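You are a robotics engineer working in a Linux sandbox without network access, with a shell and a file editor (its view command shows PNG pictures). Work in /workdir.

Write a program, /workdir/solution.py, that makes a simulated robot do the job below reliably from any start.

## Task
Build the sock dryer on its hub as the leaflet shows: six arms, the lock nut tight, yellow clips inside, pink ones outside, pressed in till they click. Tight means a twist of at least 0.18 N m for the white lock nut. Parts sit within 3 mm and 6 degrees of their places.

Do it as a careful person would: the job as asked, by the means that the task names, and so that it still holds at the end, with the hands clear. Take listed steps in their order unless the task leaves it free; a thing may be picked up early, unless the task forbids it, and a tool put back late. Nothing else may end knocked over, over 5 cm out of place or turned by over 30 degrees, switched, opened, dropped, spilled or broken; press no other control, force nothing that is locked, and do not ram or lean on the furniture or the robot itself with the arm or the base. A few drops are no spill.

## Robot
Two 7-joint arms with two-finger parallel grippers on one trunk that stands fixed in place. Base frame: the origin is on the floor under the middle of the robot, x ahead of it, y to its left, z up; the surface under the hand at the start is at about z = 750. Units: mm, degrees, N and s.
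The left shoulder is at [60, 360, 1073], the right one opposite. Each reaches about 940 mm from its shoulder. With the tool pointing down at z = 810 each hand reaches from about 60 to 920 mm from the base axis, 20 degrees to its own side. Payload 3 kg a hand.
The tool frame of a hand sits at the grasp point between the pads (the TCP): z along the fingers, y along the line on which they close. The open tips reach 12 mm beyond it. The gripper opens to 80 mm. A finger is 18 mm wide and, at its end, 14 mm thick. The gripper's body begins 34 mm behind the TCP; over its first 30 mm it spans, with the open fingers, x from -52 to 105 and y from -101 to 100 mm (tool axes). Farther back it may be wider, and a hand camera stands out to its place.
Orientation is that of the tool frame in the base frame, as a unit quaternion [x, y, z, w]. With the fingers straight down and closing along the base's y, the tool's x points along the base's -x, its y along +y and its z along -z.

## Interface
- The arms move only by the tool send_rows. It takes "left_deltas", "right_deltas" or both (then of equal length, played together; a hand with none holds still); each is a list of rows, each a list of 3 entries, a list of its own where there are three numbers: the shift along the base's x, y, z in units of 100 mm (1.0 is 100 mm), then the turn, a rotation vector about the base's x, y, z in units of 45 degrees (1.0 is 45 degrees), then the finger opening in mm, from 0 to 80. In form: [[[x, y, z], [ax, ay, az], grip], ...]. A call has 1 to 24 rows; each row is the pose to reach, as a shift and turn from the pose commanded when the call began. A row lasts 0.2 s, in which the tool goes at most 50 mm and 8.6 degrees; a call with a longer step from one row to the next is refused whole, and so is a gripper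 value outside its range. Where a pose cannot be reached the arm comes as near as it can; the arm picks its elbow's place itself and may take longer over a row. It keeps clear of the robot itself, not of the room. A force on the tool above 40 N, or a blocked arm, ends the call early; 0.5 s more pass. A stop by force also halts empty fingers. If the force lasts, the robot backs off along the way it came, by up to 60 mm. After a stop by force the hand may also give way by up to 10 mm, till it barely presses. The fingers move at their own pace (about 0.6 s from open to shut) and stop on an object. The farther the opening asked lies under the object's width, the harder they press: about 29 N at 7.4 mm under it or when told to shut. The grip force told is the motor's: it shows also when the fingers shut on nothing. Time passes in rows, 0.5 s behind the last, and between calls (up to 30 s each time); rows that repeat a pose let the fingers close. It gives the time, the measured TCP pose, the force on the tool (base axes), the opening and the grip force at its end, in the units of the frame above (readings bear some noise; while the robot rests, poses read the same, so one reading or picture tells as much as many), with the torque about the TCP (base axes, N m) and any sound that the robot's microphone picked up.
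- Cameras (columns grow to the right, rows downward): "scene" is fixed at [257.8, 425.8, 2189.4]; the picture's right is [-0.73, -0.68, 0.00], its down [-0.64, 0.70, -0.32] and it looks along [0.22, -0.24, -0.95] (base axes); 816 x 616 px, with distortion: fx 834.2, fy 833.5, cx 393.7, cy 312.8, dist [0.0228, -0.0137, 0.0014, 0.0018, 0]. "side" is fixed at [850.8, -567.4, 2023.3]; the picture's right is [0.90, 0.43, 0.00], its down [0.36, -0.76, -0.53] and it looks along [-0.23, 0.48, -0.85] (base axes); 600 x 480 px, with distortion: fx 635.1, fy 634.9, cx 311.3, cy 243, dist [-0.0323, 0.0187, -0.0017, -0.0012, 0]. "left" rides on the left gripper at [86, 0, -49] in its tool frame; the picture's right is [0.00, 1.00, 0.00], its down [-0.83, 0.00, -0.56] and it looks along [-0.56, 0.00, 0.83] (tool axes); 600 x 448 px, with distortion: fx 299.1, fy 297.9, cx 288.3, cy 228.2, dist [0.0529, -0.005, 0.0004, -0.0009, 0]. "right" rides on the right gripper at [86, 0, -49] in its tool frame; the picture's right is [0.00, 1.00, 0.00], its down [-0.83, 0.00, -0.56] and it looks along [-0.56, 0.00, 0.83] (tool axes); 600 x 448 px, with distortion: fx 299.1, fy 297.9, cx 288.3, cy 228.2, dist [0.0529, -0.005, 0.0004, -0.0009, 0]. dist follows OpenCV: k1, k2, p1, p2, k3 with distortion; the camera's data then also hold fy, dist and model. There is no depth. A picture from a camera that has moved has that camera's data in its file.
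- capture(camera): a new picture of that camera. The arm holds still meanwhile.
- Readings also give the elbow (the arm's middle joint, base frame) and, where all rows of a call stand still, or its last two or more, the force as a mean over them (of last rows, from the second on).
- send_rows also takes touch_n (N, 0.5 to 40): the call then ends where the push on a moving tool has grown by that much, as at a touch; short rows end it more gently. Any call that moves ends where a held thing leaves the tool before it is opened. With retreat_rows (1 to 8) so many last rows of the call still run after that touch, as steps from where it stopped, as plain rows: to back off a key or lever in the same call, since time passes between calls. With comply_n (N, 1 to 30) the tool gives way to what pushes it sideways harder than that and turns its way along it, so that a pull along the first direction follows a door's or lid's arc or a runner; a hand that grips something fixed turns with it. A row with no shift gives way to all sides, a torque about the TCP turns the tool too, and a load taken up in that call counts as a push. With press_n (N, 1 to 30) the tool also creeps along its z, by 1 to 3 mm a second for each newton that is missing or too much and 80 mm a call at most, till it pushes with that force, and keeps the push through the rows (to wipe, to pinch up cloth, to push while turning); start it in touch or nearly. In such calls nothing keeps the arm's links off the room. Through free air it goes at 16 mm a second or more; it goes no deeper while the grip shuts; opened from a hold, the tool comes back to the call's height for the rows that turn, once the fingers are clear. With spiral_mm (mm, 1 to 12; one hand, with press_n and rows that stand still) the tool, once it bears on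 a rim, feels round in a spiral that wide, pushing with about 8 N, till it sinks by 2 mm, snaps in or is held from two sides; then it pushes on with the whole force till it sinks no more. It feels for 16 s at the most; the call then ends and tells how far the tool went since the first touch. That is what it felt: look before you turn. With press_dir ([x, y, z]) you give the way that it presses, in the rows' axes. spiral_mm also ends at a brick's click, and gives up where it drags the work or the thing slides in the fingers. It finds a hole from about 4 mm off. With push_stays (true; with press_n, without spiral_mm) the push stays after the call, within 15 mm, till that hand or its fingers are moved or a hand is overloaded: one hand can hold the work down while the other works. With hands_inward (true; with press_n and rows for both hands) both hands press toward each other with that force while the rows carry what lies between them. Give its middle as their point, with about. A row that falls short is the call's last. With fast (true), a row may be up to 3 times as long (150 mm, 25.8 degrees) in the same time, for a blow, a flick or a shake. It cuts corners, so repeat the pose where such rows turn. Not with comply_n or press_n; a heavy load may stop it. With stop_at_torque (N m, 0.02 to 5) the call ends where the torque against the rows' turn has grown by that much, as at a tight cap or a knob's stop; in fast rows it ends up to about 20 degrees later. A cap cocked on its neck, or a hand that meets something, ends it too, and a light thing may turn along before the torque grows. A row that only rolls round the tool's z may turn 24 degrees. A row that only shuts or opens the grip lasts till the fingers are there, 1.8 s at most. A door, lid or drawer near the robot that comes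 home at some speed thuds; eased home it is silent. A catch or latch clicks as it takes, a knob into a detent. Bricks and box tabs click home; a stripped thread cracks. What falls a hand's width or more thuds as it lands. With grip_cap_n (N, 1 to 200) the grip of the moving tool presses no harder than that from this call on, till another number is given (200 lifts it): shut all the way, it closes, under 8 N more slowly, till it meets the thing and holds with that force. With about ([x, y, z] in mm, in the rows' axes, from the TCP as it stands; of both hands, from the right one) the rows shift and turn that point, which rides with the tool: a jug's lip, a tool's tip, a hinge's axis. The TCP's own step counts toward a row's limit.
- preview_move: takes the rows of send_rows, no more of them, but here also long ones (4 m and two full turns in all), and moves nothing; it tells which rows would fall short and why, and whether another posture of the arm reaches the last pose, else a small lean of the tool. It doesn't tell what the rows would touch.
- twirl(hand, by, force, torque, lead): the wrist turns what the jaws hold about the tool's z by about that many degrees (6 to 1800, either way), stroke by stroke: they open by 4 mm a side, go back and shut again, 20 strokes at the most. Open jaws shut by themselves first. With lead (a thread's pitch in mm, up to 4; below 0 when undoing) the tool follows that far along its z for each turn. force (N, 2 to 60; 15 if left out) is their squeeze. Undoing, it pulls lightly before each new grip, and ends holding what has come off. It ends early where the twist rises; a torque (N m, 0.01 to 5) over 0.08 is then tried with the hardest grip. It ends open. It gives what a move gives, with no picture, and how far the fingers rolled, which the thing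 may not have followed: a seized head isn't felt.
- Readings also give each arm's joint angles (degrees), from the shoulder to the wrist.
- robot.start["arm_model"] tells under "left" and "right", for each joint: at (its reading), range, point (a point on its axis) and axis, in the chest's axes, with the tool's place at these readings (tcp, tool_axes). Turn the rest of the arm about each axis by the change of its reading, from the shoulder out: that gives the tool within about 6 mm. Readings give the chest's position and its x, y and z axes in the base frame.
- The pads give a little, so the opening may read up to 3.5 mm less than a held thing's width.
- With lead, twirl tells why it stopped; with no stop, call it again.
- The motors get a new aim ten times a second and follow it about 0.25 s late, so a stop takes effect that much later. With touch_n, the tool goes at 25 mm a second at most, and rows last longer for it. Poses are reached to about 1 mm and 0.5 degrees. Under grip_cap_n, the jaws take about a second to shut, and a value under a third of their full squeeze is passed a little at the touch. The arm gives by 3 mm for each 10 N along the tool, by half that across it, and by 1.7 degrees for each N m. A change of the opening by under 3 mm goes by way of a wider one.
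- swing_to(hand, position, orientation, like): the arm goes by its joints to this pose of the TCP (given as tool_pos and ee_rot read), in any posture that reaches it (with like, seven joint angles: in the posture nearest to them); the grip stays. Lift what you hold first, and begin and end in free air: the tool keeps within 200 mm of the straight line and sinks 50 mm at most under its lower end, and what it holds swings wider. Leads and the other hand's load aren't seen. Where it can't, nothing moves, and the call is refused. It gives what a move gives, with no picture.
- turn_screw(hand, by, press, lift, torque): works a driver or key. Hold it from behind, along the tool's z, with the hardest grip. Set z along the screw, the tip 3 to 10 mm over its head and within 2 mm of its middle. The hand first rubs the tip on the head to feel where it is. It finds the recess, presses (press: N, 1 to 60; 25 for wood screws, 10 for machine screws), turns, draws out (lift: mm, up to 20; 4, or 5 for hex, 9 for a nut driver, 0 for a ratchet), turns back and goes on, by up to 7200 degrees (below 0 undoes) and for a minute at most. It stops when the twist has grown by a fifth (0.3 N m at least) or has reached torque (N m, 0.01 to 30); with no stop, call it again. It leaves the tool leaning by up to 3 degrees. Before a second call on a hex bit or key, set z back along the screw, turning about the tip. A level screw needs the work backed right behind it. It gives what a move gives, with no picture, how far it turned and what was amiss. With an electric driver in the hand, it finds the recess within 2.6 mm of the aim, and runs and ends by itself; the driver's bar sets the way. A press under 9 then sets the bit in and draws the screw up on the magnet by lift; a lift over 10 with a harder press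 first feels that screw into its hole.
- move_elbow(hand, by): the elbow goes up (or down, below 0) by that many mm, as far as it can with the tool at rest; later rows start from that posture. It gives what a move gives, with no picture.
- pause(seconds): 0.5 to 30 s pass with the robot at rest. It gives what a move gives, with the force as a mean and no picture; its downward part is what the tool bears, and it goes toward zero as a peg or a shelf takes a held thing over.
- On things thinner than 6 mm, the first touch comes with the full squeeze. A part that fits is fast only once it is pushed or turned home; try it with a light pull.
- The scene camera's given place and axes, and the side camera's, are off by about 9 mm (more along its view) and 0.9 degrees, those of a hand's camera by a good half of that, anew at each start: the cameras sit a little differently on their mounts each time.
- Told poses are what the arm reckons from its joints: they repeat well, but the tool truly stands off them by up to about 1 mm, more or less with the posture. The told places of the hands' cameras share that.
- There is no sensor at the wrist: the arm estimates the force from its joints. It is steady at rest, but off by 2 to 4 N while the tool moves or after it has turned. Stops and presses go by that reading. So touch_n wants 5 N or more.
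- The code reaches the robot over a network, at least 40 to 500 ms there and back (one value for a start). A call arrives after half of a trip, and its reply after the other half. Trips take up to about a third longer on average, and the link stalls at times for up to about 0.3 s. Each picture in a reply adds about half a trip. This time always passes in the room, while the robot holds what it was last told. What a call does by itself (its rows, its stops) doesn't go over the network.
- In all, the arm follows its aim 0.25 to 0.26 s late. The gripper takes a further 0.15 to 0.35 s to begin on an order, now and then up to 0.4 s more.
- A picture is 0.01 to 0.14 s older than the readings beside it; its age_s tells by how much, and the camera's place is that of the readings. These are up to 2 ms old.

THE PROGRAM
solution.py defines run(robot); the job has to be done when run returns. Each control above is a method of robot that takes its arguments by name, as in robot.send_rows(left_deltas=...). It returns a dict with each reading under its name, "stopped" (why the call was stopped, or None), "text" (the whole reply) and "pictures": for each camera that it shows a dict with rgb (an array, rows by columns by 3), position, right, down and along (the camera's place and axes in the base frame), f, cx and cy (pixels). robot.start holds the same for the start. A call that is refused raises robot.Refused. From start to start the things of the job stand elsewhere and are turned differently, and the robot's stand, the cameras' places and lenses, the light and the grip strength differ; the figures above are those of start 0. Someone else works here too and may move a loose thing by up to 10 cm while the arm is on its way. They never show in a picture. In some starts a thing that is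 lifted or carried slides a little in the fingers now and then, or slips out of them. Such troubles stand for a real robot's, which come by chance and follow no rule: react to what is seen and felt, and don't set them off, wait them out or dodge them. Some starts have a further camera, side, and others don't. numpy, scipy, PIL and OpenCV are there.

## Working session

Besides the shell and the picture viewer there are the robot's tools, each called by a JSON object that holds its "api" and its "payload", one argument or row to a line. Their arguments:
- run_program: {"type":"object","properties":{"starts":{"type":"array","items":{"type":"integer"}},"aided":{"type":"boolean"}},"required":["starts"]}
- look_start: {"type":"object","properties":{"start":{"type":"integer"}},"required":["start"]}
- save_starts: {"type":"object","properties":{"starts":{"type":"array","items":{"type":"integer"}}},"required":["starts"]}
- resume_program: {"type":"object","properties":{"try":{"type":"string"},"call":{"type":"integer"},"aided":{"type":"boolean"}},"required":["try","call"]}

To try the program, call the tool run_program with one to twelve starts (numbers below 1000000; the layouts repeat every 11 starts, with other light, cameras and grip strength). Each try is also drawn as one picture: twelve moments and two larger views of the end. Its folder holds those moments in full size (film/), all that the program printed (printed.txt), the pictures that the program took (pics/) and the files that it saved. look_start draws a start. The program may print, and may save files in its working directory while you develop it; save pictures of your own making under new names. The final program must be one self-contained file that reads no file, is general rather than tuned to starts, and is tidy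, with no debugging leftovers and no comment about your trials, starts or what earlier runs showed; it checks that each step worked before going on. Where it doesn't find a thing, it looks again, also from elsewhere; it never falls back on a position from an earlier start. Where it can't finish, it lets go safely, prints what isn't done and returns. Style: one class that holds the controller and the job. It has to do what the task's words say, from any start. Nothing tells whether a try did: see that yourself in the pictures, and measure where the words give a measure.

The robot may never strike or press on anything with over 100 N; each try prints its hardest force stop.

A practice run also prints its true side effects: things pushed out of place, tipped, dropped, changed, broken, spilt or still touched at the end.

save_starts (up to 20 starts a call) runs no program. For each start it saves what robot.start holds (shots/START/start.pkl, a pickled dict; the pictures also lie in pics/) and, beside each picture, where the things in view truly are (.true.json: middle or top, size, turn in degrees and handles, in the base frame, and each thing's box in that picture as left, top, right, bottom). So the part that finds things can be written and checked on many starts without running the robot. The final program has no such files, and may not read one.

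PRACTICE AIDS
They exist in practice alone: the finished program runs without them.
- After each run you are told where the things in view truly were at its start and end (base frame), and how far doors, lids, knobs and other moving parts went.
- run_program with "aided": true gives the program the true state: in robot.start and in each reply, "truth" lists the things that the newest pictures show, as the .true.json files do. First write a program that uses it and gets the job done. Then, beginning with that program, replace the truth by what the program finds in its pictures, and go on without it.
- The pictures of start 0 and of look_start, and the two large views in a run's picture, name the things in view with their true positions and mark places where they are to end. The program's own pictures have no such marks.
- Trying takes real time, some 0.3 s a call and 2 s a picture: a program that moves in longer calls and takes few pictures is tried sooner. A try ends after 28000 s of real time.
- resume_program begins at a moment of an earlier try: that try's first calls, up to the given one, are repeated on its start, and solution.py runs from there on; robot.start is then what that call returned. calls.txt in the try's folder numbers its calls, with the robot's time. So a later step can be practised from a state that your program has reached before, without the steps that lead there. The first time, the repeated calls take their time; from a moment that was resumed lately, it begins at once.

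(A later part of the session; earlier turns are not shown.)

```bash
cd /workdir; cat dev/wrap.py; cat dev/lib.py; cat dev/brief.sh; cat dev/calls.py; cat dev/pics.py; cat dev/build.py; cat dev/ed.py
```

```text
# ---- development only
import pickle as _pickle, time as _time, traceback as _tb, io as _io, base64 as _b64, zlib as _zlib
np.set_printoptions(suppress=True, linewidth=220, precision=2)
_LIMIT = dict(time=1300, idle=5, stop=None)
import builtins as _bi
def print(*a):
    with open("log.txt", "a") as f: _bi.print(*a, file=f)
    if str(a[0]).startswith(("Not done", "The sock", "Traceback", "wall", "dev abort")): _bi.print(*a)
class _Abort(BaseException): pass
def _log(self, *a):
    print("[%d %.0fs]" % (getattr(self.robot, "count", 0), self.reading["time_s"]), *[round(float(x), 2) if isinstance(x, (float, np.floating)) else x for x in a])
def _shared():
    t = {"k" + n: k for n, k in KINDS.items()}
    t.update({"s%s%d" % (n, i): s for n, k in KINDS.items() for i, s in enumerate(k.sites)})
    return t
def _dump(job):
    ids = {id(v): k for k, v in _shared().items()}
    class P(_pickle.Pickler):
        def persistent_id(self, o): return ids.get(id(o))
    f = _io.BytesIO(); d = {k: v for k, v in vars(job).items() if k not in ("robot", "latest", "log")}
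    d["reading"] = {k: v for k, v in job.reading.items() if k not in ("pictures", "truth", "arm_model")}
    P(f).dump(d)
    return _b64.b64encode(_zlib.compress(f.getvalue())).decode()
def _load(text, robot):
    class U(_pickle.Unpickler):
        def persistent_load(self, k): return _shared()[k]
    job = SockDryerJob.__new__(SockDryerJob); vars(job).update(U(_io.BytesIO(_zlib.decompress(_b64.b64decode(text)))).load())
    job.robot, job.latest = robot, None
    return job
_seen = dict(best=0, idle=0)
def _checkpoint(self):
    with open("states.txt", "a") as f: f.write("%d %s\n" % (self.robot.count, _dump(self)))
    n = sum(s.part is not None for s in self.seats) + self.corrections
    _seen.update(idle=0 if n > _seen["best"] else _seen["idle"] + 1, best=max(n, _seen["best"]))
    if self.reading["time_s"] > _LIMIT["time"] or _seen["idle"] > _LIMIT["idle"] or _LIMIT["stop"] and _LIMIT["stop"](self, n): raise _Abort("dev abort at %d mounted" % n)
SockDryerJob.log, SockDryerJob.checkpoint = _log, _checkpoint
class Recorder:
    def __init__(self, robot):
        self._r, self.start, self.Refused, self.count = robot, robot.start, robot.Refused, 0
        self._f = open("record.pk", "wb"); self._put("start", {}, robot.start)
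    def _put(self, name, kw, r):
        r = dict(r)
        r["pictures"] = {c: {**p, "rgb": cv2.imencode(".png", np.ascontiguousarray(p["rgb"]), [cv2.IMWRITE_PNG_COMPRESSION, 1])[1]} for c, p in (r.get("pictures") or {}).items()}
        _pickle.dump((name, kw, r), self._f); self._f.flush()
    def __getattr__(self, name):
        def call(**kw):
            self.count += 1
            try: r = getattr(self._r, name)(**kw)
            except self.Refused as e:
                self._put(name, kw, {"refused": str(e)}); raise
            self._put(name, kw, r)
            skip = ("left_", "right_", "chest", "time_s", "stops so far", "left joints", "right joints", "stopped")
            extra = [l for l in r["text"].split("\n") if not l.startswith(skip)]
            if name != "capture" and (extra or r["stopped"]): print("    [%d] %s:" % (self.count, name), (r["stopped"] or "").split(";")[0], "|", " | ".join(extra)[:300])
            return r
        return call
_run = globals().get("run")
def run(robot):
    t = _time.time()
    try: _run(Recorder(robot))
    except _Abort as e: print(e)
    except Exception: print(_tb.format_exc())
    print("wall", round(_time.time() - t), "cpu", round(_time.process_time()))
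import os; os.environ['OPENBLAS_NUM_THREADS']='1'
import pickle,sys,glob,json,time; sys.path.insert(0,'/workdir/dev')
for f in sorted(glob.glob('/workdir/src/*.py')): exec(compile(open(f).read(),f,'exec'))
from mont import mont
np.set_printoptions(suppress=True,linewidth=200,precision=2)
def overlay(shot,items,k=3,crop=None,raw=None):
    im=cv2.resize((shot.rgb if raw is None else raw).astype(np.uint8)[:,:,::-1].copy(),None,fx=k,fy=k,interpolation=cv2.INTER_CUBIC); al=[]
    for shape,pose in items:
        i,o=visible_edges(shape,apply(inverse(pose),shot.pose[:3,3])); uv=(project(shot,apply(pose,shape.points[i]))+.5)*k-.5; al.append(uv)
        for p in uv: cv2.circle(im,(int(p[0]*8),int(p[1]*8)),6,(0,0,255),-1,cv2.LINE_AA,3)
    if crop:
        c=(al[0].min(0)+al[0].max(0))/2; x=int(np.clip(c[0]-crop[0]/2,0,im.shape[1]-crop[0])); y=int(np.clip(c[1]-crop[1]/2,0,im.shape[0]-crop[1])); im=im[y:y+crop[1],x:x+crop[0]]
    return im
def truth(i):
    seen={}
    for f in glob.glob(f'/workdir/shots/{i}/pics/*.true.json'):
        for t in json.load(open(f))['things']: seen[(t['name'],tuple(t['centre']))]=t
    return list(seen.values())
def records(folder):
    out=[]
    with open(folder+'/record.pk','rb') as f:
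        while True:
            try: out.append(pickle.load(f))
            except Exception: return out
def decode(r):
    return {**r,'pictures':{c:{**p,'rgb':cv2.imdecode(p['rgb'],1)} for c,p in r['pictures'].items()}}
class End(BaseException): pass
class Replay:
    class Refused(Exception): pass
    def __init__(self,folder,stop=10**9):
        self.rec=records(folder); self.start=decode(self.rec[0][2]); self.count=0; self.stop=stop
    def __getattr__(self,name):
        def call(**kw):
            self.count+=1
            if self.count>=min(len(self.rec),self.stop+1): raise End('end of record')
            n,k,r=self.rec[self.count]
            if n!=name: raise End(f'diverged at {self.count}: {name} vs {n}')
            if 'refused' in r: raise self.Refused(r['refused'])
            return decode(r)
        return call
def _log(self,*a): print("[%d]"%getattr(self.robot,'count',0),*[round(float(x),2) if isinstance(x,(float,np.floating)) else x for x in a])
SockDryerJob.log=_log
def label(im,t):
    im=im.copy(); cv2.putText(im,str(t),(5,22),0,.7,(0,0,0),4); cv2.putText(im,str(t),(5,22),0,.7,(0,255,255),1); return im
def calib(folder):
    """The job after prepare(), cached."""
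    f=folder+'/calib.pk'
    if not os.path.exists(f):
        job=SockDryerJob(Replay(folder)); job.log=lambda *a:None; job.prepare()
        pickle.dump(dict(jig=job.jig,leaflet=job.leaflet,hands=[{k:getattr(h,k) for k in ('casts','offset','bias','mount','camera','calibrated')} for h in job.hands]),open(f,'wb'))
    c=pickle.load(open(f,'rb')); job=SockDryerJob(Replay(folder)); job.jig,job.leaflet=c['jig'],c['leaflet']
    for h,d in zip(job.hands,c['hands']): vars(h).update(d)
    return job
def shot_at(job,i):
    R=job.robot.rec; assert R[i][0]=='capture',R[i][0]
    j=i
    while R[j][0]=='capture' or 'refused' in R[j][2] or 'time_s' not in R[j][2]: j-=1
    job.reading=R[j][2]; job.robot.count=i-1
    return job.snap(job.hands[R[i][1]['camera']=='right'])
_w=open('/workdir/dev/wrap.py').read(); exec("import pickle as _pickle, io as _io, base64 as _b64, zlib as _zlib\n"+_w[_w.index('def _shared'):_w.index('_seen =')])
def states(folder): return {int(l.split()[0]):l.split()[1] for l in open(folder+'/states.txt')}
_rep={}
def job_at(folder,i,after=False):
    """The job at the last checkpoint before call i (or the first after), on a replay."""
    S=states(folder); k=min(n for n in S if n>=i) if after else max(n for n in S if n<i)
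    r=_rep.get(folder) or _rep.setdefault(folder,Replay(folder)); r.count=k; return _load(S[k],r)
#!/bin/bash
# brief.sh RUN : the notable lines of a run
for d in "$@"; do echo "== $d"; grep -E "Planning anew|SHOVE|STRAIGHTEN|swing|Not done|is built|abort|Traceback|Error|REST|twist [1-9]|since the first|rose|40 N|thud|crack|elbow|wall|blocked|left the" $d/log.txt | cut -c1-${W:-170} | uniq; done
exec(open('/workdir/dev/lib.py').read())
R=records(sys.argv[1])
for i in range(int(sys.argv[2]),int(sys.argv[3])+1):
    n,k,r=R[i]
    if n=='capture': continue
    h=k.get('hand') or ('left' if 'left_deltas' in k else 'right'); d=k.get(h+'_deltas')
    if 'refused' in r: print(i,n,r); continue
    print(i,n[:6],h[0],'t%.1f'%r['time_s'],*((len(d),(np.array(d[-1][0])*100).round(),(np.array(d[-1][1])*45).round(),round(d[-1][2])) if d else ()),'->',np.array(r[h+'_tool_pos']).round(1),'F',r[h+'_ft_force'],'o',r[h+'_opening'],'J',np.array(r[h+'_joint angles']).round().astype(int),r.get('heard',''))
exec(open('/workdir/dev/lib.py').read())
R=records(sys.argv[1]); a,b=int(sys.argv[2]),int(sys.argv[3]); cols=int(sys.argv[4]); sc=float(sys.argv[5])
ims=[label(cv2.resize(p['rgb'][:,:,::-1],(600,448)),f'{i} {c}') for i,(n,k,r) in enumerate(R) if a<=i<=b and n=='capture' for c,p in decode(r)['pictures'].items()]
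mont(ims,cols,'v/a.png',sc)
"""build.py [final | extra files...]: writes solution.py"""
import sys,glob
final='final' in sys.argv
text=''.join(open(f).read() for f in sorted(glob.glob('/workdir/src/*.py')))
if final:
    text=''.join(l for l in text.splitlines(True) if '#DEV' not in l)
else:
    text+=open('/workdir/dev/wrap.py').read()+''.join(open(f).read() for f in sys.argv[1:])
open('/workdir/solution.py','w').write(text); compile(text,'s','exec'); print(len(text.splitlines()),'lines')
def sub(f,a,b):
    f='/workdir/src/'+{'a':'a_geom','b':'b_models','c':'c_vision','d':'d_kin','e':'e_job'}[f]+'.py' if len(f)==1 else f
    s=open(f).read(); assert s.count(a)==1,(f,a,s.count(a)); open(f,'w').write(s.replace(a,b))
def put(f,name,text):
    """Replaces the function or method of this name."""
    import ast
    f='/workdir/src/'+{'a':'a_geom','b':'b_models','c':'c_vision','d':'d_kin','e':'e_job'}[f]+'.py'
    s=open(f).read(); L=s.splitlines(True)
    n=[x for x in ast.walk(ast.parse(s)) if isinstance(x,ast.FunctionDef) and x.name==name]; assert len(n)==1,(name,len(n)); n=n[0]
    a=min([n.lineno]+[d.lineno for d in n.decorator_list])-1; b=n.end_lineno
    if not text.strip():
        while b<len(L) and not L[b].strip(): b+=1
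        open(f,'w').write(''.join(L[:a]+L[b:]).rstrip('\n')+'\n')
    else: open(f,'w').write(''.join(L[:a])+text.strip('\n')+'\n'+''.join(L[b:]))
```

```bash
cd /workdir; for s in 11 12 13 14 15 16 17 18 19 20 21 3; do echo "== $s"; grep -n -i -E "anew|built|Not done|SHOVE|STRAIGHT|REST" runs/011_start$s/log.txt runs/011_start$s/printed.txt | cut -c1-200 | sed 's/runs.011_start[0-9]*.//' | head -12; done
```

```text
== 11
log.txt:66:[96 191s] PLAN arm left [839. 180.] -> [730. 204.] REST site (-50, 0, 11.7) 90 lean 12 twist 20 cost 91 180
log.txt:86:[119 242s] PLAN lock nut right [863. -95.] -> [729.  -4.] REST site (0, 0, 15) 90 lean 24 twist 0 cost 54 135
log.txt:146:Planning anew: the yellow clip slipped out of the right hand.
log.txt:173:Planning anew: the yellow clip is not where it was seen.
log.txt:179:Planning anew: the yellow clip is not where it was seen.
log.txt:186:Planning anew: the yellow clip is not where it was seen.
log.txt:191:Planning anew: the yellow clip is not where it was seen.
log.txt:195:Planning anew: the yellow clip is not where it was seen.
log.txt:201:Planning anew: the yellow clip is not where it was seen.
== 12
log.txt:239:The sock dryer is built.
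printed.txt:1:The sock dryer is built.
== 13
log.txt:59:[80 181s] SHOVE arm left [838.  85. 750.  -0.  -0. -24.] -> [843. 112. 750.  -0.  -0. -64.] [784.  86. 771. -25.  14.  62.] 66 15
log.txt:239:[252 766s] STRAIGHTEN [597. -95.]
log.txt:261:The sock dryer is built.
printed.txt:1:The sock dryer is built.
== 14
log.txt:233:The sock dryer is built.
printed.txt:1:The sock dryer is built.
== 15
log.txt:74:[94 188s] PLAN lock nut right [ 885. -255.] -> [551.  49.] REST site (0, 0, 15) 105 lean 24 twist 0 cost 43 125
log.txt:106:[125 424s] STRAIGHTEN [668. 133.]
log.txt:116:[132 441s] STRAIGHTEN [670. 133.]
log.txt:262:The sock dryer is built.
printed.txt:1:The sock dryer is built.
== 16
log.txt:75:[95 202s] PLAN lock nut left [783.  15.] -> [680.   4.] REST site (0, 0, 15) 165 lean 36 twist 12 cost 98 179
log.txt:179:[192 590s] STRAIGHTEN [617. -16.]
log.txt:195:[198 603s] STRAIGHTEN [619. -16.]
log.txt:211:[204 616s] STRAIGHTEN [ 693. -143.]
log.txt:227:[210 630s] STRAIGHTEN [ 623. -185.]
log.txt:244:[217 647s] STRAIGHTEN [693. -56.]
log.txt:260:[223 660s] STRAIGHTEN [ 620. -185.]
log.txt:345:The sock dryer is built.
printed.txt:1:The sock dryer is built.
== 17
log.txt:78:[101 210s] PLAN lock nut right [ 742. -159.] -> [ 629. -154.] REST site (0, 0, 15) 45 lean 12 twist 0 cost 34 115
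log.txt:111:[134 452s] STRAIGHTEN [497. -95.]
log.txt:251:The sock dryer is built.
printed.txt:1:The sock dryer is built.
== 18
log.txt:35:Planning anew: the arm slipped out of the left hand.
log.txt:58:[78 171s] SHOVE arm left [580. 146. 750.  -0.  -0. -85.] -> [ 590.  148.  750.   -0.   -0. -107.] [550. 194. 771. -18.  21.  23.] 126 14
log.txt:80:Planning anew: the arm is not where it was seen.
log.txt:82:[117 280s] SHOVE arm left [ 593.  145.  750.   -0.   -0. -106.] -> [ 603.  143.  750.   -0.    0. -129.] [579. 201. 770. -16.   9.  21.] 143 7
log.txt:103:Planning anew: no arm can be brought to its place.
log.txt:104:Planning anew: no arm can be brought to its place.
log.txt:105:Planning anew: no arm can be brought to its place.
== 19
log.txt:77:[90 247s] PLAN arm left [537. -85.] -> [652.  -2.] REST site (0, 0, 11.7) 90 lean 44 twist 45 cost 185 268
log.txt:87:Planning anew: the left hand did not get through: out of reach.
log.txt:90:Planning anew: the left hand did not get through: out of reach.
log.txt:93:Planning anew: the left hand did not get through: out of reach.
log.txt:96:Planning anew: the left hand did not get through: out of reach.
log.txt:99:Planning anew: the left hand did not get through: out of reach.
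== 20
log.txt:34:Planning anew: the arm is not where it was seen.
log.txt:243:The sock dryer is built.
printed.txt:1:The sock dryer is built.
== 21
log.txt:62:Planning anew: the arm sits in the fingers otherwise than planned.
log.txt:96:[130 301s] PLAN lock nut right [ 661. -232.] -> [610.  54.] REST site (0, 0, 15) 30 lean 44 twist 0 cost 95 179
log.txt:197:Planning anew: the pink clip slipped out of the right hand.
log.txt:257:Planning anew: no further pink clip was found.
log.txt:274:Planning anew: no further pink clip was found.
log.txt:290:Planning anew: no further pink clip was found.
log.txt:306:Planning anew: no further pink clip was found.
log.txt:322:Planning anew: no further pink clip was found.
log.txt:338:Planning anew: no further pink clip was found.
== 3
log.txt:104:[118 403s] STRAIGHTEN [ 673. -184.]
log.txt:244:The sock dryer is built.
printed.txt:1:The sock dryer is built.
```

```bash
cd /workdir; sed -n 140,202p runs/011_start11/log.txt | cut -c1-220
```

```text
    [180] send_rows:  | heard: snap
[180 534s]   insert [ 0.5   0.38 -0.15] F [ 0.8 -1.5  5.6] snap
[183 537s]   seen yellow clip [ -0.16  -0.09   0.   179.7 ] score 0.87 view 1.0 col 0.92
[183 537s] PLAN yellow clip right [ 586. -223.] -> [671.  15.] seat site (0, 0, 38) 90 lean 12 twist 0 cost 19 21
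[186 545s]   hover [-0.12  0.37 -0.02  0.07  0.   -0.33] d 134.18 known True
[187 549s]   grip 11.8 35.3 [-0.3 -0.3 -0.5] [-0.27 -0.38 -0.95 -0.22 -0.36 -0.06]
Planning anew: the yellow clip slipped out of the right hand.
[188 550s] look [ 595. -224.  750.] [0, 0, 1, 0]
[190 552s]    again pink clip [778. -68. 766.   0.   0.  -3.] score 0.42 view 0.76 d 468 moved [ 1.94 15.32]
[190 552s]    found yellow clip [ 600. -224.  766.    0.    0.    1.] score 0.73 d 327
[190 552s] PLAN yellow clip right [ 540. -217.] -> [596.  56.] seat site (0, 0, 38) 90 lean 0 twist 0 cost 12 13
[192 555s]    again yellow clip [ 591. -225.  766.    0.    0.   -8.] score 0.76 view 0.64 d 175 moved [8.87 9.07]
[192 555s]   hover [-0.35 -0.17  0.    0.   -0.    0.16] d 130.88 known True
[193 559s]   grip 11.8 35.0 [-0.1  1.  -0.3] [ 0.88 -0.28  0.32 -0.01 -0.11 -0.15]
[196 563s]   load [-1.03  0.03  0.07 -0.11  0.75  0.01] score 0.74 merit 0.74 0.78
[196 563s]   seen arm [-0.66  0.78  0.   -0.04] score 0.87 view 0.73 col 0.96
    [197] send_rows:  | heard: snap
[197 566s]   insert [-0.46  0.03  0.24] F [ 1.4 -4.6  6.9] snap
[200 569s]   seen yellow clip [ -0.5   -0.05   0.   179.92] score 0.84 view 1.0 col 0.92
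[200 569s] PLAN yellow clip left [ 591. -178.] -> [742. 144.] seat site (0, 0, 38) 90 lean 12 twist 0 cost 27 27
[203 579s]    again yellow clip [ 598. -229.  766.    0.    0.    4.] score 0.32 view 0.99 d 159 moved [ 8.04 11.63]
[203 579s]   hover [ 0.24  0.13 -0.05  0.19 -0.    0.87] d 141.59 known True
[204 583s]   grip 11.8 34.9 [ 0.3  2.7 -0.5] [-0.82  0.38 -0.12  0.32 -0.42 -0.12]
[207 588s]   load [-0.51 -0.01  1.33  0.16  1.11 -0.15] score 0.77 merit 0.67 0.77
[207 588s]   seen arm [ 0.11  0.17 -0.    0.3 ] score 0.88 view 0.51 col 0.95
    [208] send_rows:  | heard: snap
[208 591s]   insert [ 0.56 -0.16 -0.27] F [1.6 0.5 3.2] snap
[211 594s]   seen yellow clip [ 0.25 -0.36  0.    0.34] score 0.82 view 1.0 col 0.91
[211 594s] look [ 591. -225.  750.] [0, 0, 1, 0]
[213 598s]    found yellow clip [ 597. -231.  766.    0.    0.   -8.] score 0.77 d 340
[213 598s] PLAN yellow clip right [ 597. -231.] -> [671.  15.] seat site (0, 0, 38) 90 lean 0 twist 0 cost 20 22
[216 606s]    again yellow clip [ 598. -232.  766.    0.    0.   -6.] score 0.12 view 1.0 d 130 moved [1.24 2.18]
[216 606s]   hover [-0.  0.  0.  0.  0. -0.] d inf known False
Planning anew: the yellow clip is not where it was seen.
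[216 606s] look [ 597. -231.  750.] [0, 0, 1, 0]
[218 609s]    found yellow clip [ 599. -229.  766.   -0.    0.   -6.] score 0.72 d 325
[218 609s] PLAN yellow clip right [ 599. -229.] -> [671.  15.] seat site (0, 0, 38) 90 lean 0 twist 0 cost 12 14
[220 611s]    again yellow clip [ 598. -226.  766.   -0.    0.   -9.] score 0.4 view 1.0 d 131 moved [3.09 2.76]
[220 611s]   hover [ 0.  0.  0.  0. -0. -0.] d inf known False
Planning anew: the yellow clip is not where it was seen.
[220 611s] look [ 599. -229.  750.] [0, 0, 1, 0]
[222 614s]    found yellow clip [ 600. -221.  766.   -0.    0.   -7.] score 0.72 d 326
[222 614s] PLAN yellow clip right [ 600. -221.] -> [671.  15.] seat site (0, 0, 38) 90 lean 0 twist 0 cost 12 14
[224 617s]    again yellow clip [ 597. -224.  766.   -0.    0.  130.] score 0.14 view 1.0 d 132 moved [  3.93 137.36]
[224 617s]    found yellow clip [ 591. -224.  766.   -0.    0.   -8.] score 0.62 d 149
[224 617s]   hover [ 0.  0.  0. -0. -0. -0.] d inf known False
Planning anew: the yellow clip is not where it was seen.
[224 617s] PLAN yellow clip right [ 591. -224.] -> [671.  15.] seat site (0, 0, 38) 90 lean 0 twist 0 cost 12 14
[226 619s]    again yellow clip [ 590. -224.  766.   -0.    0.   -8.] score 0.45 view 1.0 d 130 moved [1.18 0.34]
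[226 619s]    found yellow clip [ 595. -225.  766.    0.   -0.   -5.] score 0.64 d 154
[226 619s]   hover [ 0.  0.  0. -0.  0.  0.] d inf known False
Planning anew: the yellow clip is not where it was seen.
[226 619s] PLAN yellow clip right [ 595. -225.] -> [671.  15.] seat site (0, 0, 38) 90 lean 0 twist 0 cost 12 14
[228 621s]    again yellow clip [ 598. -225.  766.    0.   -0.   -1.] score 0.46 view 1.0 d 132 moved [3.18 3.97]
[228 621s]   hover [ 0.  0.  0. -0. -0.  0.] d inf known False
Planning anew: the yellow clip is not where it was seen.
[228 621s] look [ 595. -225.  750.] [0, 0, 1, 0]
[230 623s]    found yellow clip [ 596. -225.  766.    0.    0.   -1.] score 0.74 d 322
[230 623s] PLAN yellow clip right [ 596. -225.] -> [671.  15.] seat site (0, 0, 38) 90 lean 0 twist 0 cost 12 14
[232 626s]    again yellow clip [ 597. -225.  766.    0.    0.   -7.] score 0.46 view 1.0 d 131 moved [1.52 5.77]
[232 626s]   hover [-0.  0.  0.  0.  0. -0.] d inf known False
Planning anew: the yellow clip is not where it was seen.
dev abort at 12 mounted
```

```bash
cd /workdir; sed -n 26,106p runs/011_start18/log.txt | cut -c1-220
```

```text
[34 81s]   grip 13.4 25.2 [ 0.  -0.6  1.7] [ 0.03  0.48 -0.35 -0.21  0.07 -0.18]
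[37 86s]   load [-0.23  0.12  0.41 -0.16  0.87  0.22] score 0.77 merit 0.77 0.81
[37 86s]   hub [-0.  0. -1.] score 0.0 view 0.0
[38 89s]   insert [ 0.06  0.04 -0.39] F [-1.4  0.8  8.5] 
[41 92s]   seen arm [ 0.39 -1.05 -0.   -1.38] score 0.89 view 0.8 col 0.97
[41 92s] PLAN arm left [326. 410.] -> [346.   8.] seat site (-24, 0, 11.7) 90 lean 24 twist 0 cost 17 22
[43 97s]   hover [-0.36 -0.11 -0.16  0.03 -0.   -0.06] d 147.05 known True
[44 101s]   grip 13.4 24.5 [-0.3 -1.6  1.6] [-0.46 -0.06  0.82  0.18  0.01 -0.38]
    [46] send_rows: stopped in row 24 (left hand): the held thing left the tool | 
Planning anew: the arm slipped out of the left hand.
[46 108s] look [353. 136. 828.] [1, 0, 0, 0]
[48 111s] PLAN arm left [570. 375.] -> [493.   6.] seat site (-24, 0, 11.7) 90 lean 0 twist 0 cost 0 0
[50 116s]   hover [-0.07 -0.05 -0.    0.   -0.   -0.04] d 151.2 known True
[51 120s]   grip 13.4 24.7 [ 0.9 -0.3  1. ] [-0.25 -0.31 -0.38  0.13 -0.22 -0.3 ]
[54 125s]   load [-0.34  0.14 -0.04  0.02 -0.17  0.35] score 0.76 merit 0.76 0.8
[54 125s]   hub [ 0.1   0.04 -0.02] score 0.68 view 0.81
[55 128s]   insert [0.57 0.2  0.03] F [-1.9  1.9  4.9] 
[58 131s]   seen arm [ 0.   -1.01  0.   -1.08] score 0.86 view 1.0 col 0.95
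[58 131s] PLAN arm left [577. 295.] -> [494.  91.] seat site (-24, 0, 11.7) 90 lean 0 twist 0 cost 0 1
[60 134s]   hover [-0.04  0.2  -0.   -0.   -0.   -0.15] d 150.92 known True
[61 138s]   grip 13.4 24.9 [ 1.7 -0.7  1.6] [0.05 0.04 0.01 0.21 0.25 0.21]
[64 143s]   load [-0.66  0.15 -0.35  0.03 -0.49  0.2 ] score 0.67 merit 0.67 0.71
[64 143s]   hub [ 0.26  0.4  -0.11] score 0.67 view 0.71
[65 146s]   insert [ 0.99 -0.22 -0.16] F [-0.4  0.9  5.3] 
[68 149s]   seen arm [-0.31 -1.88  0.   -1.31] score 0.85 view 1.0 col 0.95
[68 149s] PLAN arm left [371. 268.] -> [419. -35.] seat site (-24, 0, 11.7) 90 lean 12 twist 0 cost 27 27
[70 155s]   hover [ 0.19  1.15  0.04  0.01 -0.   -0.03] d 149.72 known True
[71 159s]   grip 13.4 25.2 [-0.6  0.7 -0.5] [ 0.3   0.23  0.29  0.16  0.01 -0.1 ]
[74 164s]   load [-0.72  0.11 -0.24 -0.04 -0.31  0.1 ] score 0.85 merit 0.85 0.85
[74 164s]   hub [ 0.53 -0.08 -0.67] score 0.76 view 0.74
[75 168s]   insert [ 0.6  -0.32 -0.34] F [ 0.8 -1.6  6.3] 
[78 171s]   seen arm [-0.24 -0.73  0.   -1.1 ] score 0.86 view 1.0 col 0.96
[78 171s] SHOVE arm left [580. 146. 750.  -0.  -0. -85.] -> [ 590.  148.  750.   -0.   -0. -107.] [550. 194. 771. -18.  21.  23.] 126 14
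[80 206s]   hover [ 0.13 -0.25  0.12  0.05 -0.03 -0.11] d 163.88 known True
[82 213s] look [590. 148. 750.] [2, 0, 0, 0]
[84 216s]    found arm [ 593.  145.  750.    0.   -0. -106.] score 0.84 d 349
[84 216s] look [175. -64. 750.] [1, 0, 0, 0]
[86 220s] look [ 328. -204.  750.] [1, 0, 0, 0]
[89 229s] look [ 534. -195.  750.] [1, 0, 0, 0]
[91 232s] look [674. -43. 750.] [1, 0, 0, 0]
[93 235s] look [674. 142. 750.] [1, 0, 0, 0]
[95 238s] look [534. 295. 750.] [1, 0, 0, 0]
[97 241s] look [328. 304. 750.] [1, 0, 0, 0]
[99 251s] elbow left [[-6.0, -34.0, -0.0, 165.0, 0.0, 49.0, -126.0], [38.0, -47.0, -47.0, 163.0, -39.0, 59.0, -97.0]] [   7.07 -177.27   50.94]
[101 252s] look [175. 164. 750.] [1, 0, 0, 0]
[103 255s] look [420.  50. 828.] [1, 0, 0, 0]
[105 258s] look [150. 435. 750.] [1, 0, 0, 0]
[107 266s] elbow left [[-74.0, -25.0, 0.0, 164.0, 6.0, 60.0, -168.0], [-24.0, -39.0, -55.0, 163.0, -26.0, 65.0, -141.0]] [158.53 -50.85  45.58]
[109 267s] look [379. 518. 750.] [1, 0, 0, 0]
[111 270s] look [619. 476. 750.] [1, 0, 0, 0]
[113 272s]    found arm [478. 278. 750.   0.   0. 123.] score 0.59 d 508
[113 272s] PLAN arm left [478. 278.] -> [423. 135.] seat site (26, 0, 11.7) 90 lean 0 twist 0 cost 15 15
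[115 277s]    again arm [478. 278. 750.   0.   0. 123.] score 0.0 view 1.0 d 155 moved [0. 0.]
[115 277s]   hover [-0.  0. -0. -0.  0.  0.] d inf known False
Planning anew: the arm is not where it was seen.
[115 277s] look [478. 277. 750.] [1, 0, 0, 0]
[117 280s] SHOVE arm left [ 593.  145.  750.   -0.   -0. -106.] -> [ 603.  143.  750.   -0.    0. -129.] [579. 201. 770. -16.   9.  21.] 143 7
[119 308s]   hover [-0.23  0.13 -0.08  0.01 -0.02 -0.07] d 157.26 known True
[121 314s] look [603. 143. 750.] [2, 0, 0, 0]
[123 317s]    found arm [ 605.  139.  750.    0.   -0. -126.] score 0.93 d 348
[123 317s] look [175. -64. 750.] [1, 0, 0, 0]
[124 321s] elbow left [[79.0, -31.0, -0.0, 163.0, 0.0, 48.0, 19.0], [38.0, -40.0, 44.0, 161.0, 32.0, 55.0, -6.0]] [141.22  35.04  33.03]
[126 322s] look [ 328. -204.  750.] [1, 0, 0, 0]
[128 325s] look [ 534. -195.  750.] [1, 0, 0, 0]
[130 328s] look [674. -43. 750.] [1, 0, 0, 0]
[132 331s] look [674. 142. 750.] [1, 0, 0, 0]
[134 333s] look [534. 295. 750.] [1, 0, 0, 0]
[136 336s] look [328. 304. 750.] [1, 0, 0, 0]
[138 340s] look [175. 164. 750.] [1, 0, 0, 0]
[141 351s] look [420.  50. 828.] [1, 0, 0, 0]
[143 354s] look [150. 435. 750.] [1, 0, 0, 0]
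[145 362s] elbow left [[-53.0, -20.0, 0.0, 160.0, 3.0, 60.0, -175.0], [8.0, -41.0, -65.0, 158.0, -33.0, 70.0, -145.0]] [ 152.28 -123.55   64.84]
[147 364s] look [379. 518. 750.] [1, 0, 0, 0]
[149 367s] look [619. 476. 750.] [1, 0, 0, 0]
[151 370s] look [ 619. -376.  750.] [1, 0, 0, 0]
[153 375s] look [ 379. -418.  750.] [1, 0, 0, 0]
[156 383s] look [ 150. -335.  750.] [1, 0, 0, 0]
Planning anew: no arm can be brought to its place.
Planning anew: no arm can be brought to its place.
Planning anew: no arm can be brought to its place.
dev abort at 4 mounted
```

```bash
cd /workdir; sed -n 70,100p runs/011_start19/log.txt | cut -c1-330; echo ======; sed -n 55,68p runs/011_start21/log.txt | cut -c1-220;  sed -n 190,205p runs/011_start21/log.txt | cut -c1-220
```

```text
[85 235s]   load [0.23 0.01 0.15 0.09 0.03 0.04] score 0.71 merit 0.71 0.75
[85 235s]   hub [ 0. -0. -1.] score 0.0 view 0.04
    [86] send_rows: stopped in row 10 (right hand): the force on the tool changed by as much as was asked | 
[86 239s]   insert [ 0.71  0.41 10.1 ] F [ 1.5 -0.6 -0.8] 
    [87] send_rows: stopped in row 3 (right hand): it sank and bears again, or is held from two sides | the right tool went since the first touch: [-2.4, 0.0, -10.6]
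[87 243s]   insert [-2.09  0.71 -0.7 ] F [ 1.  -2.9  0.8] 
[90 247s]   seen arm [-0.1  -2.1   0.   -1.74] score 0.24 view 0.96 col 0.87
[90 247s] PLAN arm left [537. -85.] -> [652.  -2.] REST site (0, 0, 11.7) 90 lean 44 twist 45 cost 185 268
[93 264s]   hover [-0.41 -0.89 -0.4   0.06 -0.   -0.06] d 139.68 known True
[94 269s]   grip 19.6 28.5 [-1.7 -0.9  0. ] [ 0.48 -0.18  0.42 -0.17 -0.11 -0.15]
[99 282s]   load [-0.38  0.23  1.76 -0.49  2.06  3.56] score 0.79 merit -0.14 0.76
[102 297s] elbow left [[20.0, 34.0, 12.0, 107.0, 73.0, 20.0, -204.0], [2.0, 57.0, 27.0, 71.0, -159.0, -32.0, -70.0]] [-79.13 -49.06 106.37]
    [103] move_elbow:  | left hand out of reach, approached as far as the arm can: row 1
[104 298s]   load [ 0.05  0.01  0.22 -0.08 -0.33 -0.19] score 0.79 merit 0.76 0.8
[105 302s]   insert [ 0.08 -0.67 -0.22] F [-1.3 -3.   1.9] 
[107 305s] PLAN arm right [652.  -2.] -> [791. -53.] seat site (-24, 0, 11.7) 90 lean 0 twist 0 cost 14 17
    [108] send_rows:  | left hand out of reach, approached as far as the arm can: row 12 (row 12: joint 5, 6 at its end (1 is at the shoulder); short by 6.0 mm and 3.0 degrees)
Planning anew: the left hand did not get through: out of reach.
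[109 310s] PLAN arm right [652.  -2.] -> [791. -53.] seat site (-24, 0, 11.7) 90 lean 0 twist 0 cost 14 17
    [110] send_rows:  | left hand out of reach, approached as far as the arm can: row 4 (row 4: joint 5, 6 at its end (1 is at the shoulder); short by 14.0 mm and 6.0 degrees)
Planning anew: the left hand did not get through: out of reach.
[111 314s] PLAN arm right [652.  -2.] -> [791. -53.] seat site (-24, 0, 11.7) 90 lean 0 twist 0 cost 14 17
    [112] send_rows:  | left hand out of reach, approached as far as the arm can: row 4 (row 4: joint 5, 6 at its end (1 is at the shoulder); short by 19.0 mm and 7.0 degrees)
Planning anew: the left hand did not get through: out of reach.
[113 317s] PLAN arm right [652.  -2.] -> [791. -53.] seat site (-24, 0, 11.7) 90 lean 0 twist 0 cost 14 17
    [114] send_rows:  | left hand out of reach, approached as far as the arm can: row 4 (row 4: joint 5, 6 at its end (1 is at the shoulder); short by 18.0 mm and 7.0 degrees)
Planning anew: the left hand did not get through: out of reach.
[115 321s] PLAN arm right [652.  -2.] -> [791. -53.] seat site (-24, 0, 11.7) 90 lean 0 twist 0 cost 14 17
    [116] send_rows:  | left hand out of reach, approached as far as the arm can: row 4 (row 4: joint 5, 6 at its end (1 is at the shoulder); short by 16.0 mm and 6.0 degrees)
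Planning anew: the left hand did not get through: out of reach.
dev abort at 5 mounted
======
[81 194s]   insert [ 0.26 -0.64 -0.46] F [-1.  -1.1  5. ] 
[84 197s]   seen arm [-0.37 -0.31 -0.   -1.19] score 0.89 view 1.0 col 0.97
[84 197s] PLAN arm left [908. 219.] -> [671.  36.] seat site (-24, 0, 11.7) 90 lean 24 twist 0 cost 22 25
[87 207s]   hover [-0.09  0.32 -0.04 -0.01  0.    0.01] d 129.74 known True
[88 211s]   grip 13.3 36.0 [-1.7  1.6 -0.3] [-0.2   0.43 -0.09 -0.4  -0.01  0.21]
[91 217s]   load [-3.52  0.17 10.3   0.02 -1.35 -0.04] score 0.82 merit 0.3 0.82
[91 217s]   hub [ 0.15  0.37 -0.98] score 0.0 view 0.02
Planning anew: the arm sits in the fingers otherwise than planned.
[93 219s]   load [0.01 0.02 0.03 0.09 0.   0.  ] score 0.83 merit 0.83 0.83
[93 219s]   hub [ 0.15  0.37 -0.98] score 0.0 view 0.01
[94 223s]   insert [ 0.19 -0.04 -0.4 ] F [0.1 0.6 7.9] 
[97 226s]   seen arm [ 0.33 -1.1  -0.   -1.25] score 0.92 view 1.0 col 0.97
[97 226s] PLAN arm left [705. 246.] -> [743. -93.] seat site (-24, 0, 11.7) 90 lean 12 twist 0 cost 7 7
[99 232s]   hover [ 0.53 -0.05 -0.11 -0.01 -0.   -0.05] d 151.81 known True
[225 704s]   seen yellow clip [ -0.05   0.     0.   178.63] score 0.6 view 1.0 col 0.76
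[225 704s]   seen yellow clip [   0.11    0.22    0.   -179.99] score 0.38 view 1.0 col 0.47
[225 704s]   seen yellow clip [0.24 0.18 0.   1.18] score 0.74 view 1.0 col 0.87
[225 704s] PLAN pink clip right [ 837. -303.] -> [788.  21.] seat site (0, 0, 38) 90 lean 12 twist 0 cost 21 40
[227 710s]   hover [ 0.29 -0.58  0.06  0.   -0.   -0.01] d 144.47 known True
[228 714s]   grip 11.8 35.7 [-1.2 -0.8 -2.4] [ 1.18  0.35  0.13 -0.13  0.14 -0.08]
    [230] send_rows: stopped in row 13 (right hand): the held thing left the tool | 
Planning anew: the pink clip slipped out of the right hand.
[230 720s] look [790.   2. 828.] [0, 0, 0, 1]
[234 732s] PLAN pink clip right [ 817. -390.] -> [ 552. -118.] seat site (0, 0, 38) 90 lean 12 twist 0 cost 27 27
[237 742s]   hover [ 0.95 -0.82 -0.2   0.15 -0.    0.71] d 140.3 known True
[238 747s]   grip 11.8 35.7 [ 0.1  2.1 -0.8] [-0.37 -0.02 -0.25  0.24 -0.3   0.09]
[241 752s]   load [ 0.28  0.14  5.84  0.14  0.85 -0.11] score 0.77 merit 0.23 0.77
[241 752s]   seen arm [-0.29  0.27  0.    0.5 ] score 0.83 view 0.45 col 0.92
[243 754s]   load [ 0.15  0.   -0.11 -0.02 -0.22 -0.  ] score 0.84 merit 0.84 0.84
[243 754s]   seen arm [-0.54  0.23  0.    0.34] score 0.85 view 0.45 col 0.91
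```

```bash
cd /workdir; python3 dev/calls.py runs/011_start11 186 190; python3 dev/calls.py runs/011_start18 43 47;  python3 dev/calls.py runs/011_start21 227 231; python3 dev/calls.py runs/011_start19 94 110; python3 dev/pics.py runs/011_start11 192 226 3 0.9; grep -c "slipped" runs/0*/log.txt
```

```text
187 send_r r t548.7 9 [ -8.   1. -39.] [ 0. -0.  0.] 0 -> [ 586.7 -223.2  809.5] F [-0.3, -0.3, -0.5] o 11.8 J [  7  29   7 120   2  43  20] 
188 send_r r t550.1 4 [ 8. -1. 39.] [-0.  0. -0.] 0 -> [ 594.3 -224.7  847.7] F [-1.0, -1.0, -0.9] o 0.0 J [  6  25   7 118   2  48  20] 
189 send_r r t552.0 6 [-105.    0.  134.] [ -1. -12.   8.] 80 -> [ 489.7 -224.1  982.6] F [0.0, -0.9, -1.6] o 79.5 J [  8 -10   9 144   2  46  16] 
44 send_r l t100.7 9 [-11. -11. -37.] [-0.  0.  0.] 0 -> [311.  394.6 766.4] F [-0.3, -1.6, 1.6] o 13.4 J [ -1  11  -8 164  34  29   3] 
45 send_r l t102.3 5 [12. 11. 37.] [-0.  0.  0.] 0 -> [322.4 406.2 803.9] F [0.5, -1.7, -0.9] o 13.4 J [ -1   3 -12 165  23  36  11] 
46 send_r l t108.2 24 [  30. -269.   90.] [   0.    0. -136.] 0 -> [353.4 136.1 893.4] F [0.3, 0.0, 4.4] o 0.0 J [ 28  -3  16 150 -22  51 -31] 
47 send_r l t110.8 9 [-53.  92. 168.] [-24.  -6.  30.] 80 -> [ 299.9  228.  1060.6] F [1.0, -1.2, 2.8] o 79.9 J [ 25 -53   3 164   3  69 -34] 
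228 send_r r t714.3 9 [  8.  -3. -39.] [-0.  0. -0.] 0 -> [ 837.9 -303.7  808.7] F [-1.2, -0.8, -2.4] o 11.8 J [  -8   58   18   72  -31   44 -134] 
229 send_r r t716.1 4 [-8.  4. 39.] [ 0.  0. -0.] 0 -> [ 830.4 -300.1  848.1] F [-1.7, 0.2, -2.1] o 11.8 J [  -9   53   19   76  -30   45 -134] 
230 send_r r t719.5 13 [-42. 320.  55.] [-0. -0. 56.] 0 -> [789.5   2.1 923.1] F [0.3, 0.0, -0.3] o 0.0 J [   8   59   33   60  -33   58 -169] 
231 send_r r t725.3 24 [-421. -375.  249.] [  12.    7. -168.] 0 -> [ 368.4 -375.1 1171.4] F [3.7, -1.5, -3.4] o 0.0 J [-21 -47  14 143   9  84 -52] 
94 send_r l t268.9 9 [ 22.  17. -29.] [-0.  0. -0.] 0 -> [534.9 -85.4 767.4] F [-1.7, -0.9, 0.0] o 19.6 J [ 39  49  16  97 -71  60 -43] 
95 send_r l t270.5 4 [-20.   1.   4.] [ 0. -0.  0.] 0 -> [514.3 -84.5 771.1] F [1.2, 1.2, -1.5] o 19.6 J [ 39  47  16 100 -71  61 -41] 
96 send_r l t272.2 4 [-22. -16.  25.] [ 0. -0.  0.] 0 -> [ 492.  -101.2  795.6] F [0.0, 1.1, -0.7] o 19.6 J [ 41  44  18 101 -68  63 -42] 
97 send_r l t278.0 24 [88. 57. 90.] [  0.   0. 141.] 0 -> [579.8 -44.6 886. ] F [1.7, 0.4, -0.5] o 19.6 J [ 24  65  15  45   9 109  33] 
98 send_r l t282.3 17 [ 71.  45. -21.] [ -0.  -0. 112.] 0 -> [651.    0.5 865.6] F [5.4, -0.2, 1.2] o 19.6 J [ 10  36  23 108  73  17  68] 
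100 send_r l t288.9 24 [-40.  28.  30.] [   2.   -1. -161.] 0 -> [612.2  28.1 895.1] F [0.6, -0.1, -0.9] o 19.6 J [ 30  64  12  43 -22 115 -13] 
101 send_r l t294.6 24 [ 39. -27.   0.] [  -2.    0. -171.] 0 -> [650.8  -0.6 895.3] F [0.3, 0.1, -0.2] o 19.6 J [  18   39    2   98 -105  -16  -91] 
102 send_r l t296.6 5 [ -0.   0. -28.] [  0.   0. -25.] 0 -> [651.9   0.8 868.2] F [1.6, 1.5, 0.0] o 19.6 J [   2   57   27   71 -159  -32  -70] 
103 move_e l t297.8 -> [650.9   1.  867.1] F [0.6, 1.9, 0.4] o 19.6 J [   2   57   27   71 -159  -32  -70] 
105 send_r l t301.6 11 [ -0.   0. -21.] [-1. -0. -0.] 0 -> [651.    0.5 846.9] F [-0.7, -1.1, 2.3] o 19.6 J [   4   58   22   73 -148  -30  -80] 
106 send_r l t303.3 2 [0. 0. 1.] [ 0. -0. -0.] 33 -> [651.    0.7 846.8] F [-0.8, -1.4, 1.2] o 32.6 J [   4   58   23   73 -148  -30  -80] 
107 send_r l t304.8 3 [ 0.  0. 36.] [ 0. -0. -0.] 33 -> [651.    1.  882.7] F [0.4, -0.4, -2.7] o 32.6 J [   5   54   21   73 -147  -33  -77] 
108 send_r l t308.3 24 [-256.  308.  233.] [ -9.  40. 161.] 33 -> [529.3 147.3 993.9] F [-1.5, -2.7, -1.7] o 32.6 J [  89   27  -69  112 -164  -33   28] 
109 send_r l t309.8 3 [ 29. -35. -27.] [  0.  -3. -18.] 33 -> [557.9 112.2 966.9] F [-1.5, -1.5, -2.2] o 32.6 J [  76   26  -58  112 -150  -24   -3] 
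110 send_r l t311.7 24 [-251.  302.  228.] [-38.  12. 158.] 33 -> [528.2 147.6 994.2] F [-0.3, -2.4, -1.9] o 32.6 J [  89   27  -70  113 -163  -32   27] 
runs/011_start11/log.txt:1
runs/011_start12/log.txt:0
runs/011_start13/log.txt:0
runs/011_start14/log.txt:0
runs/011_start15/log.txt:0
runs/011_start16/log.txt:0
runs/011_start17/log.txt:0
runs/011_start18/log.txt:1
runs/011_start19/log.txt:0
runs/011_start20/log.txt:0
runs/011_start21/log.txt:1
runs/011_start3/log.txt:0
```

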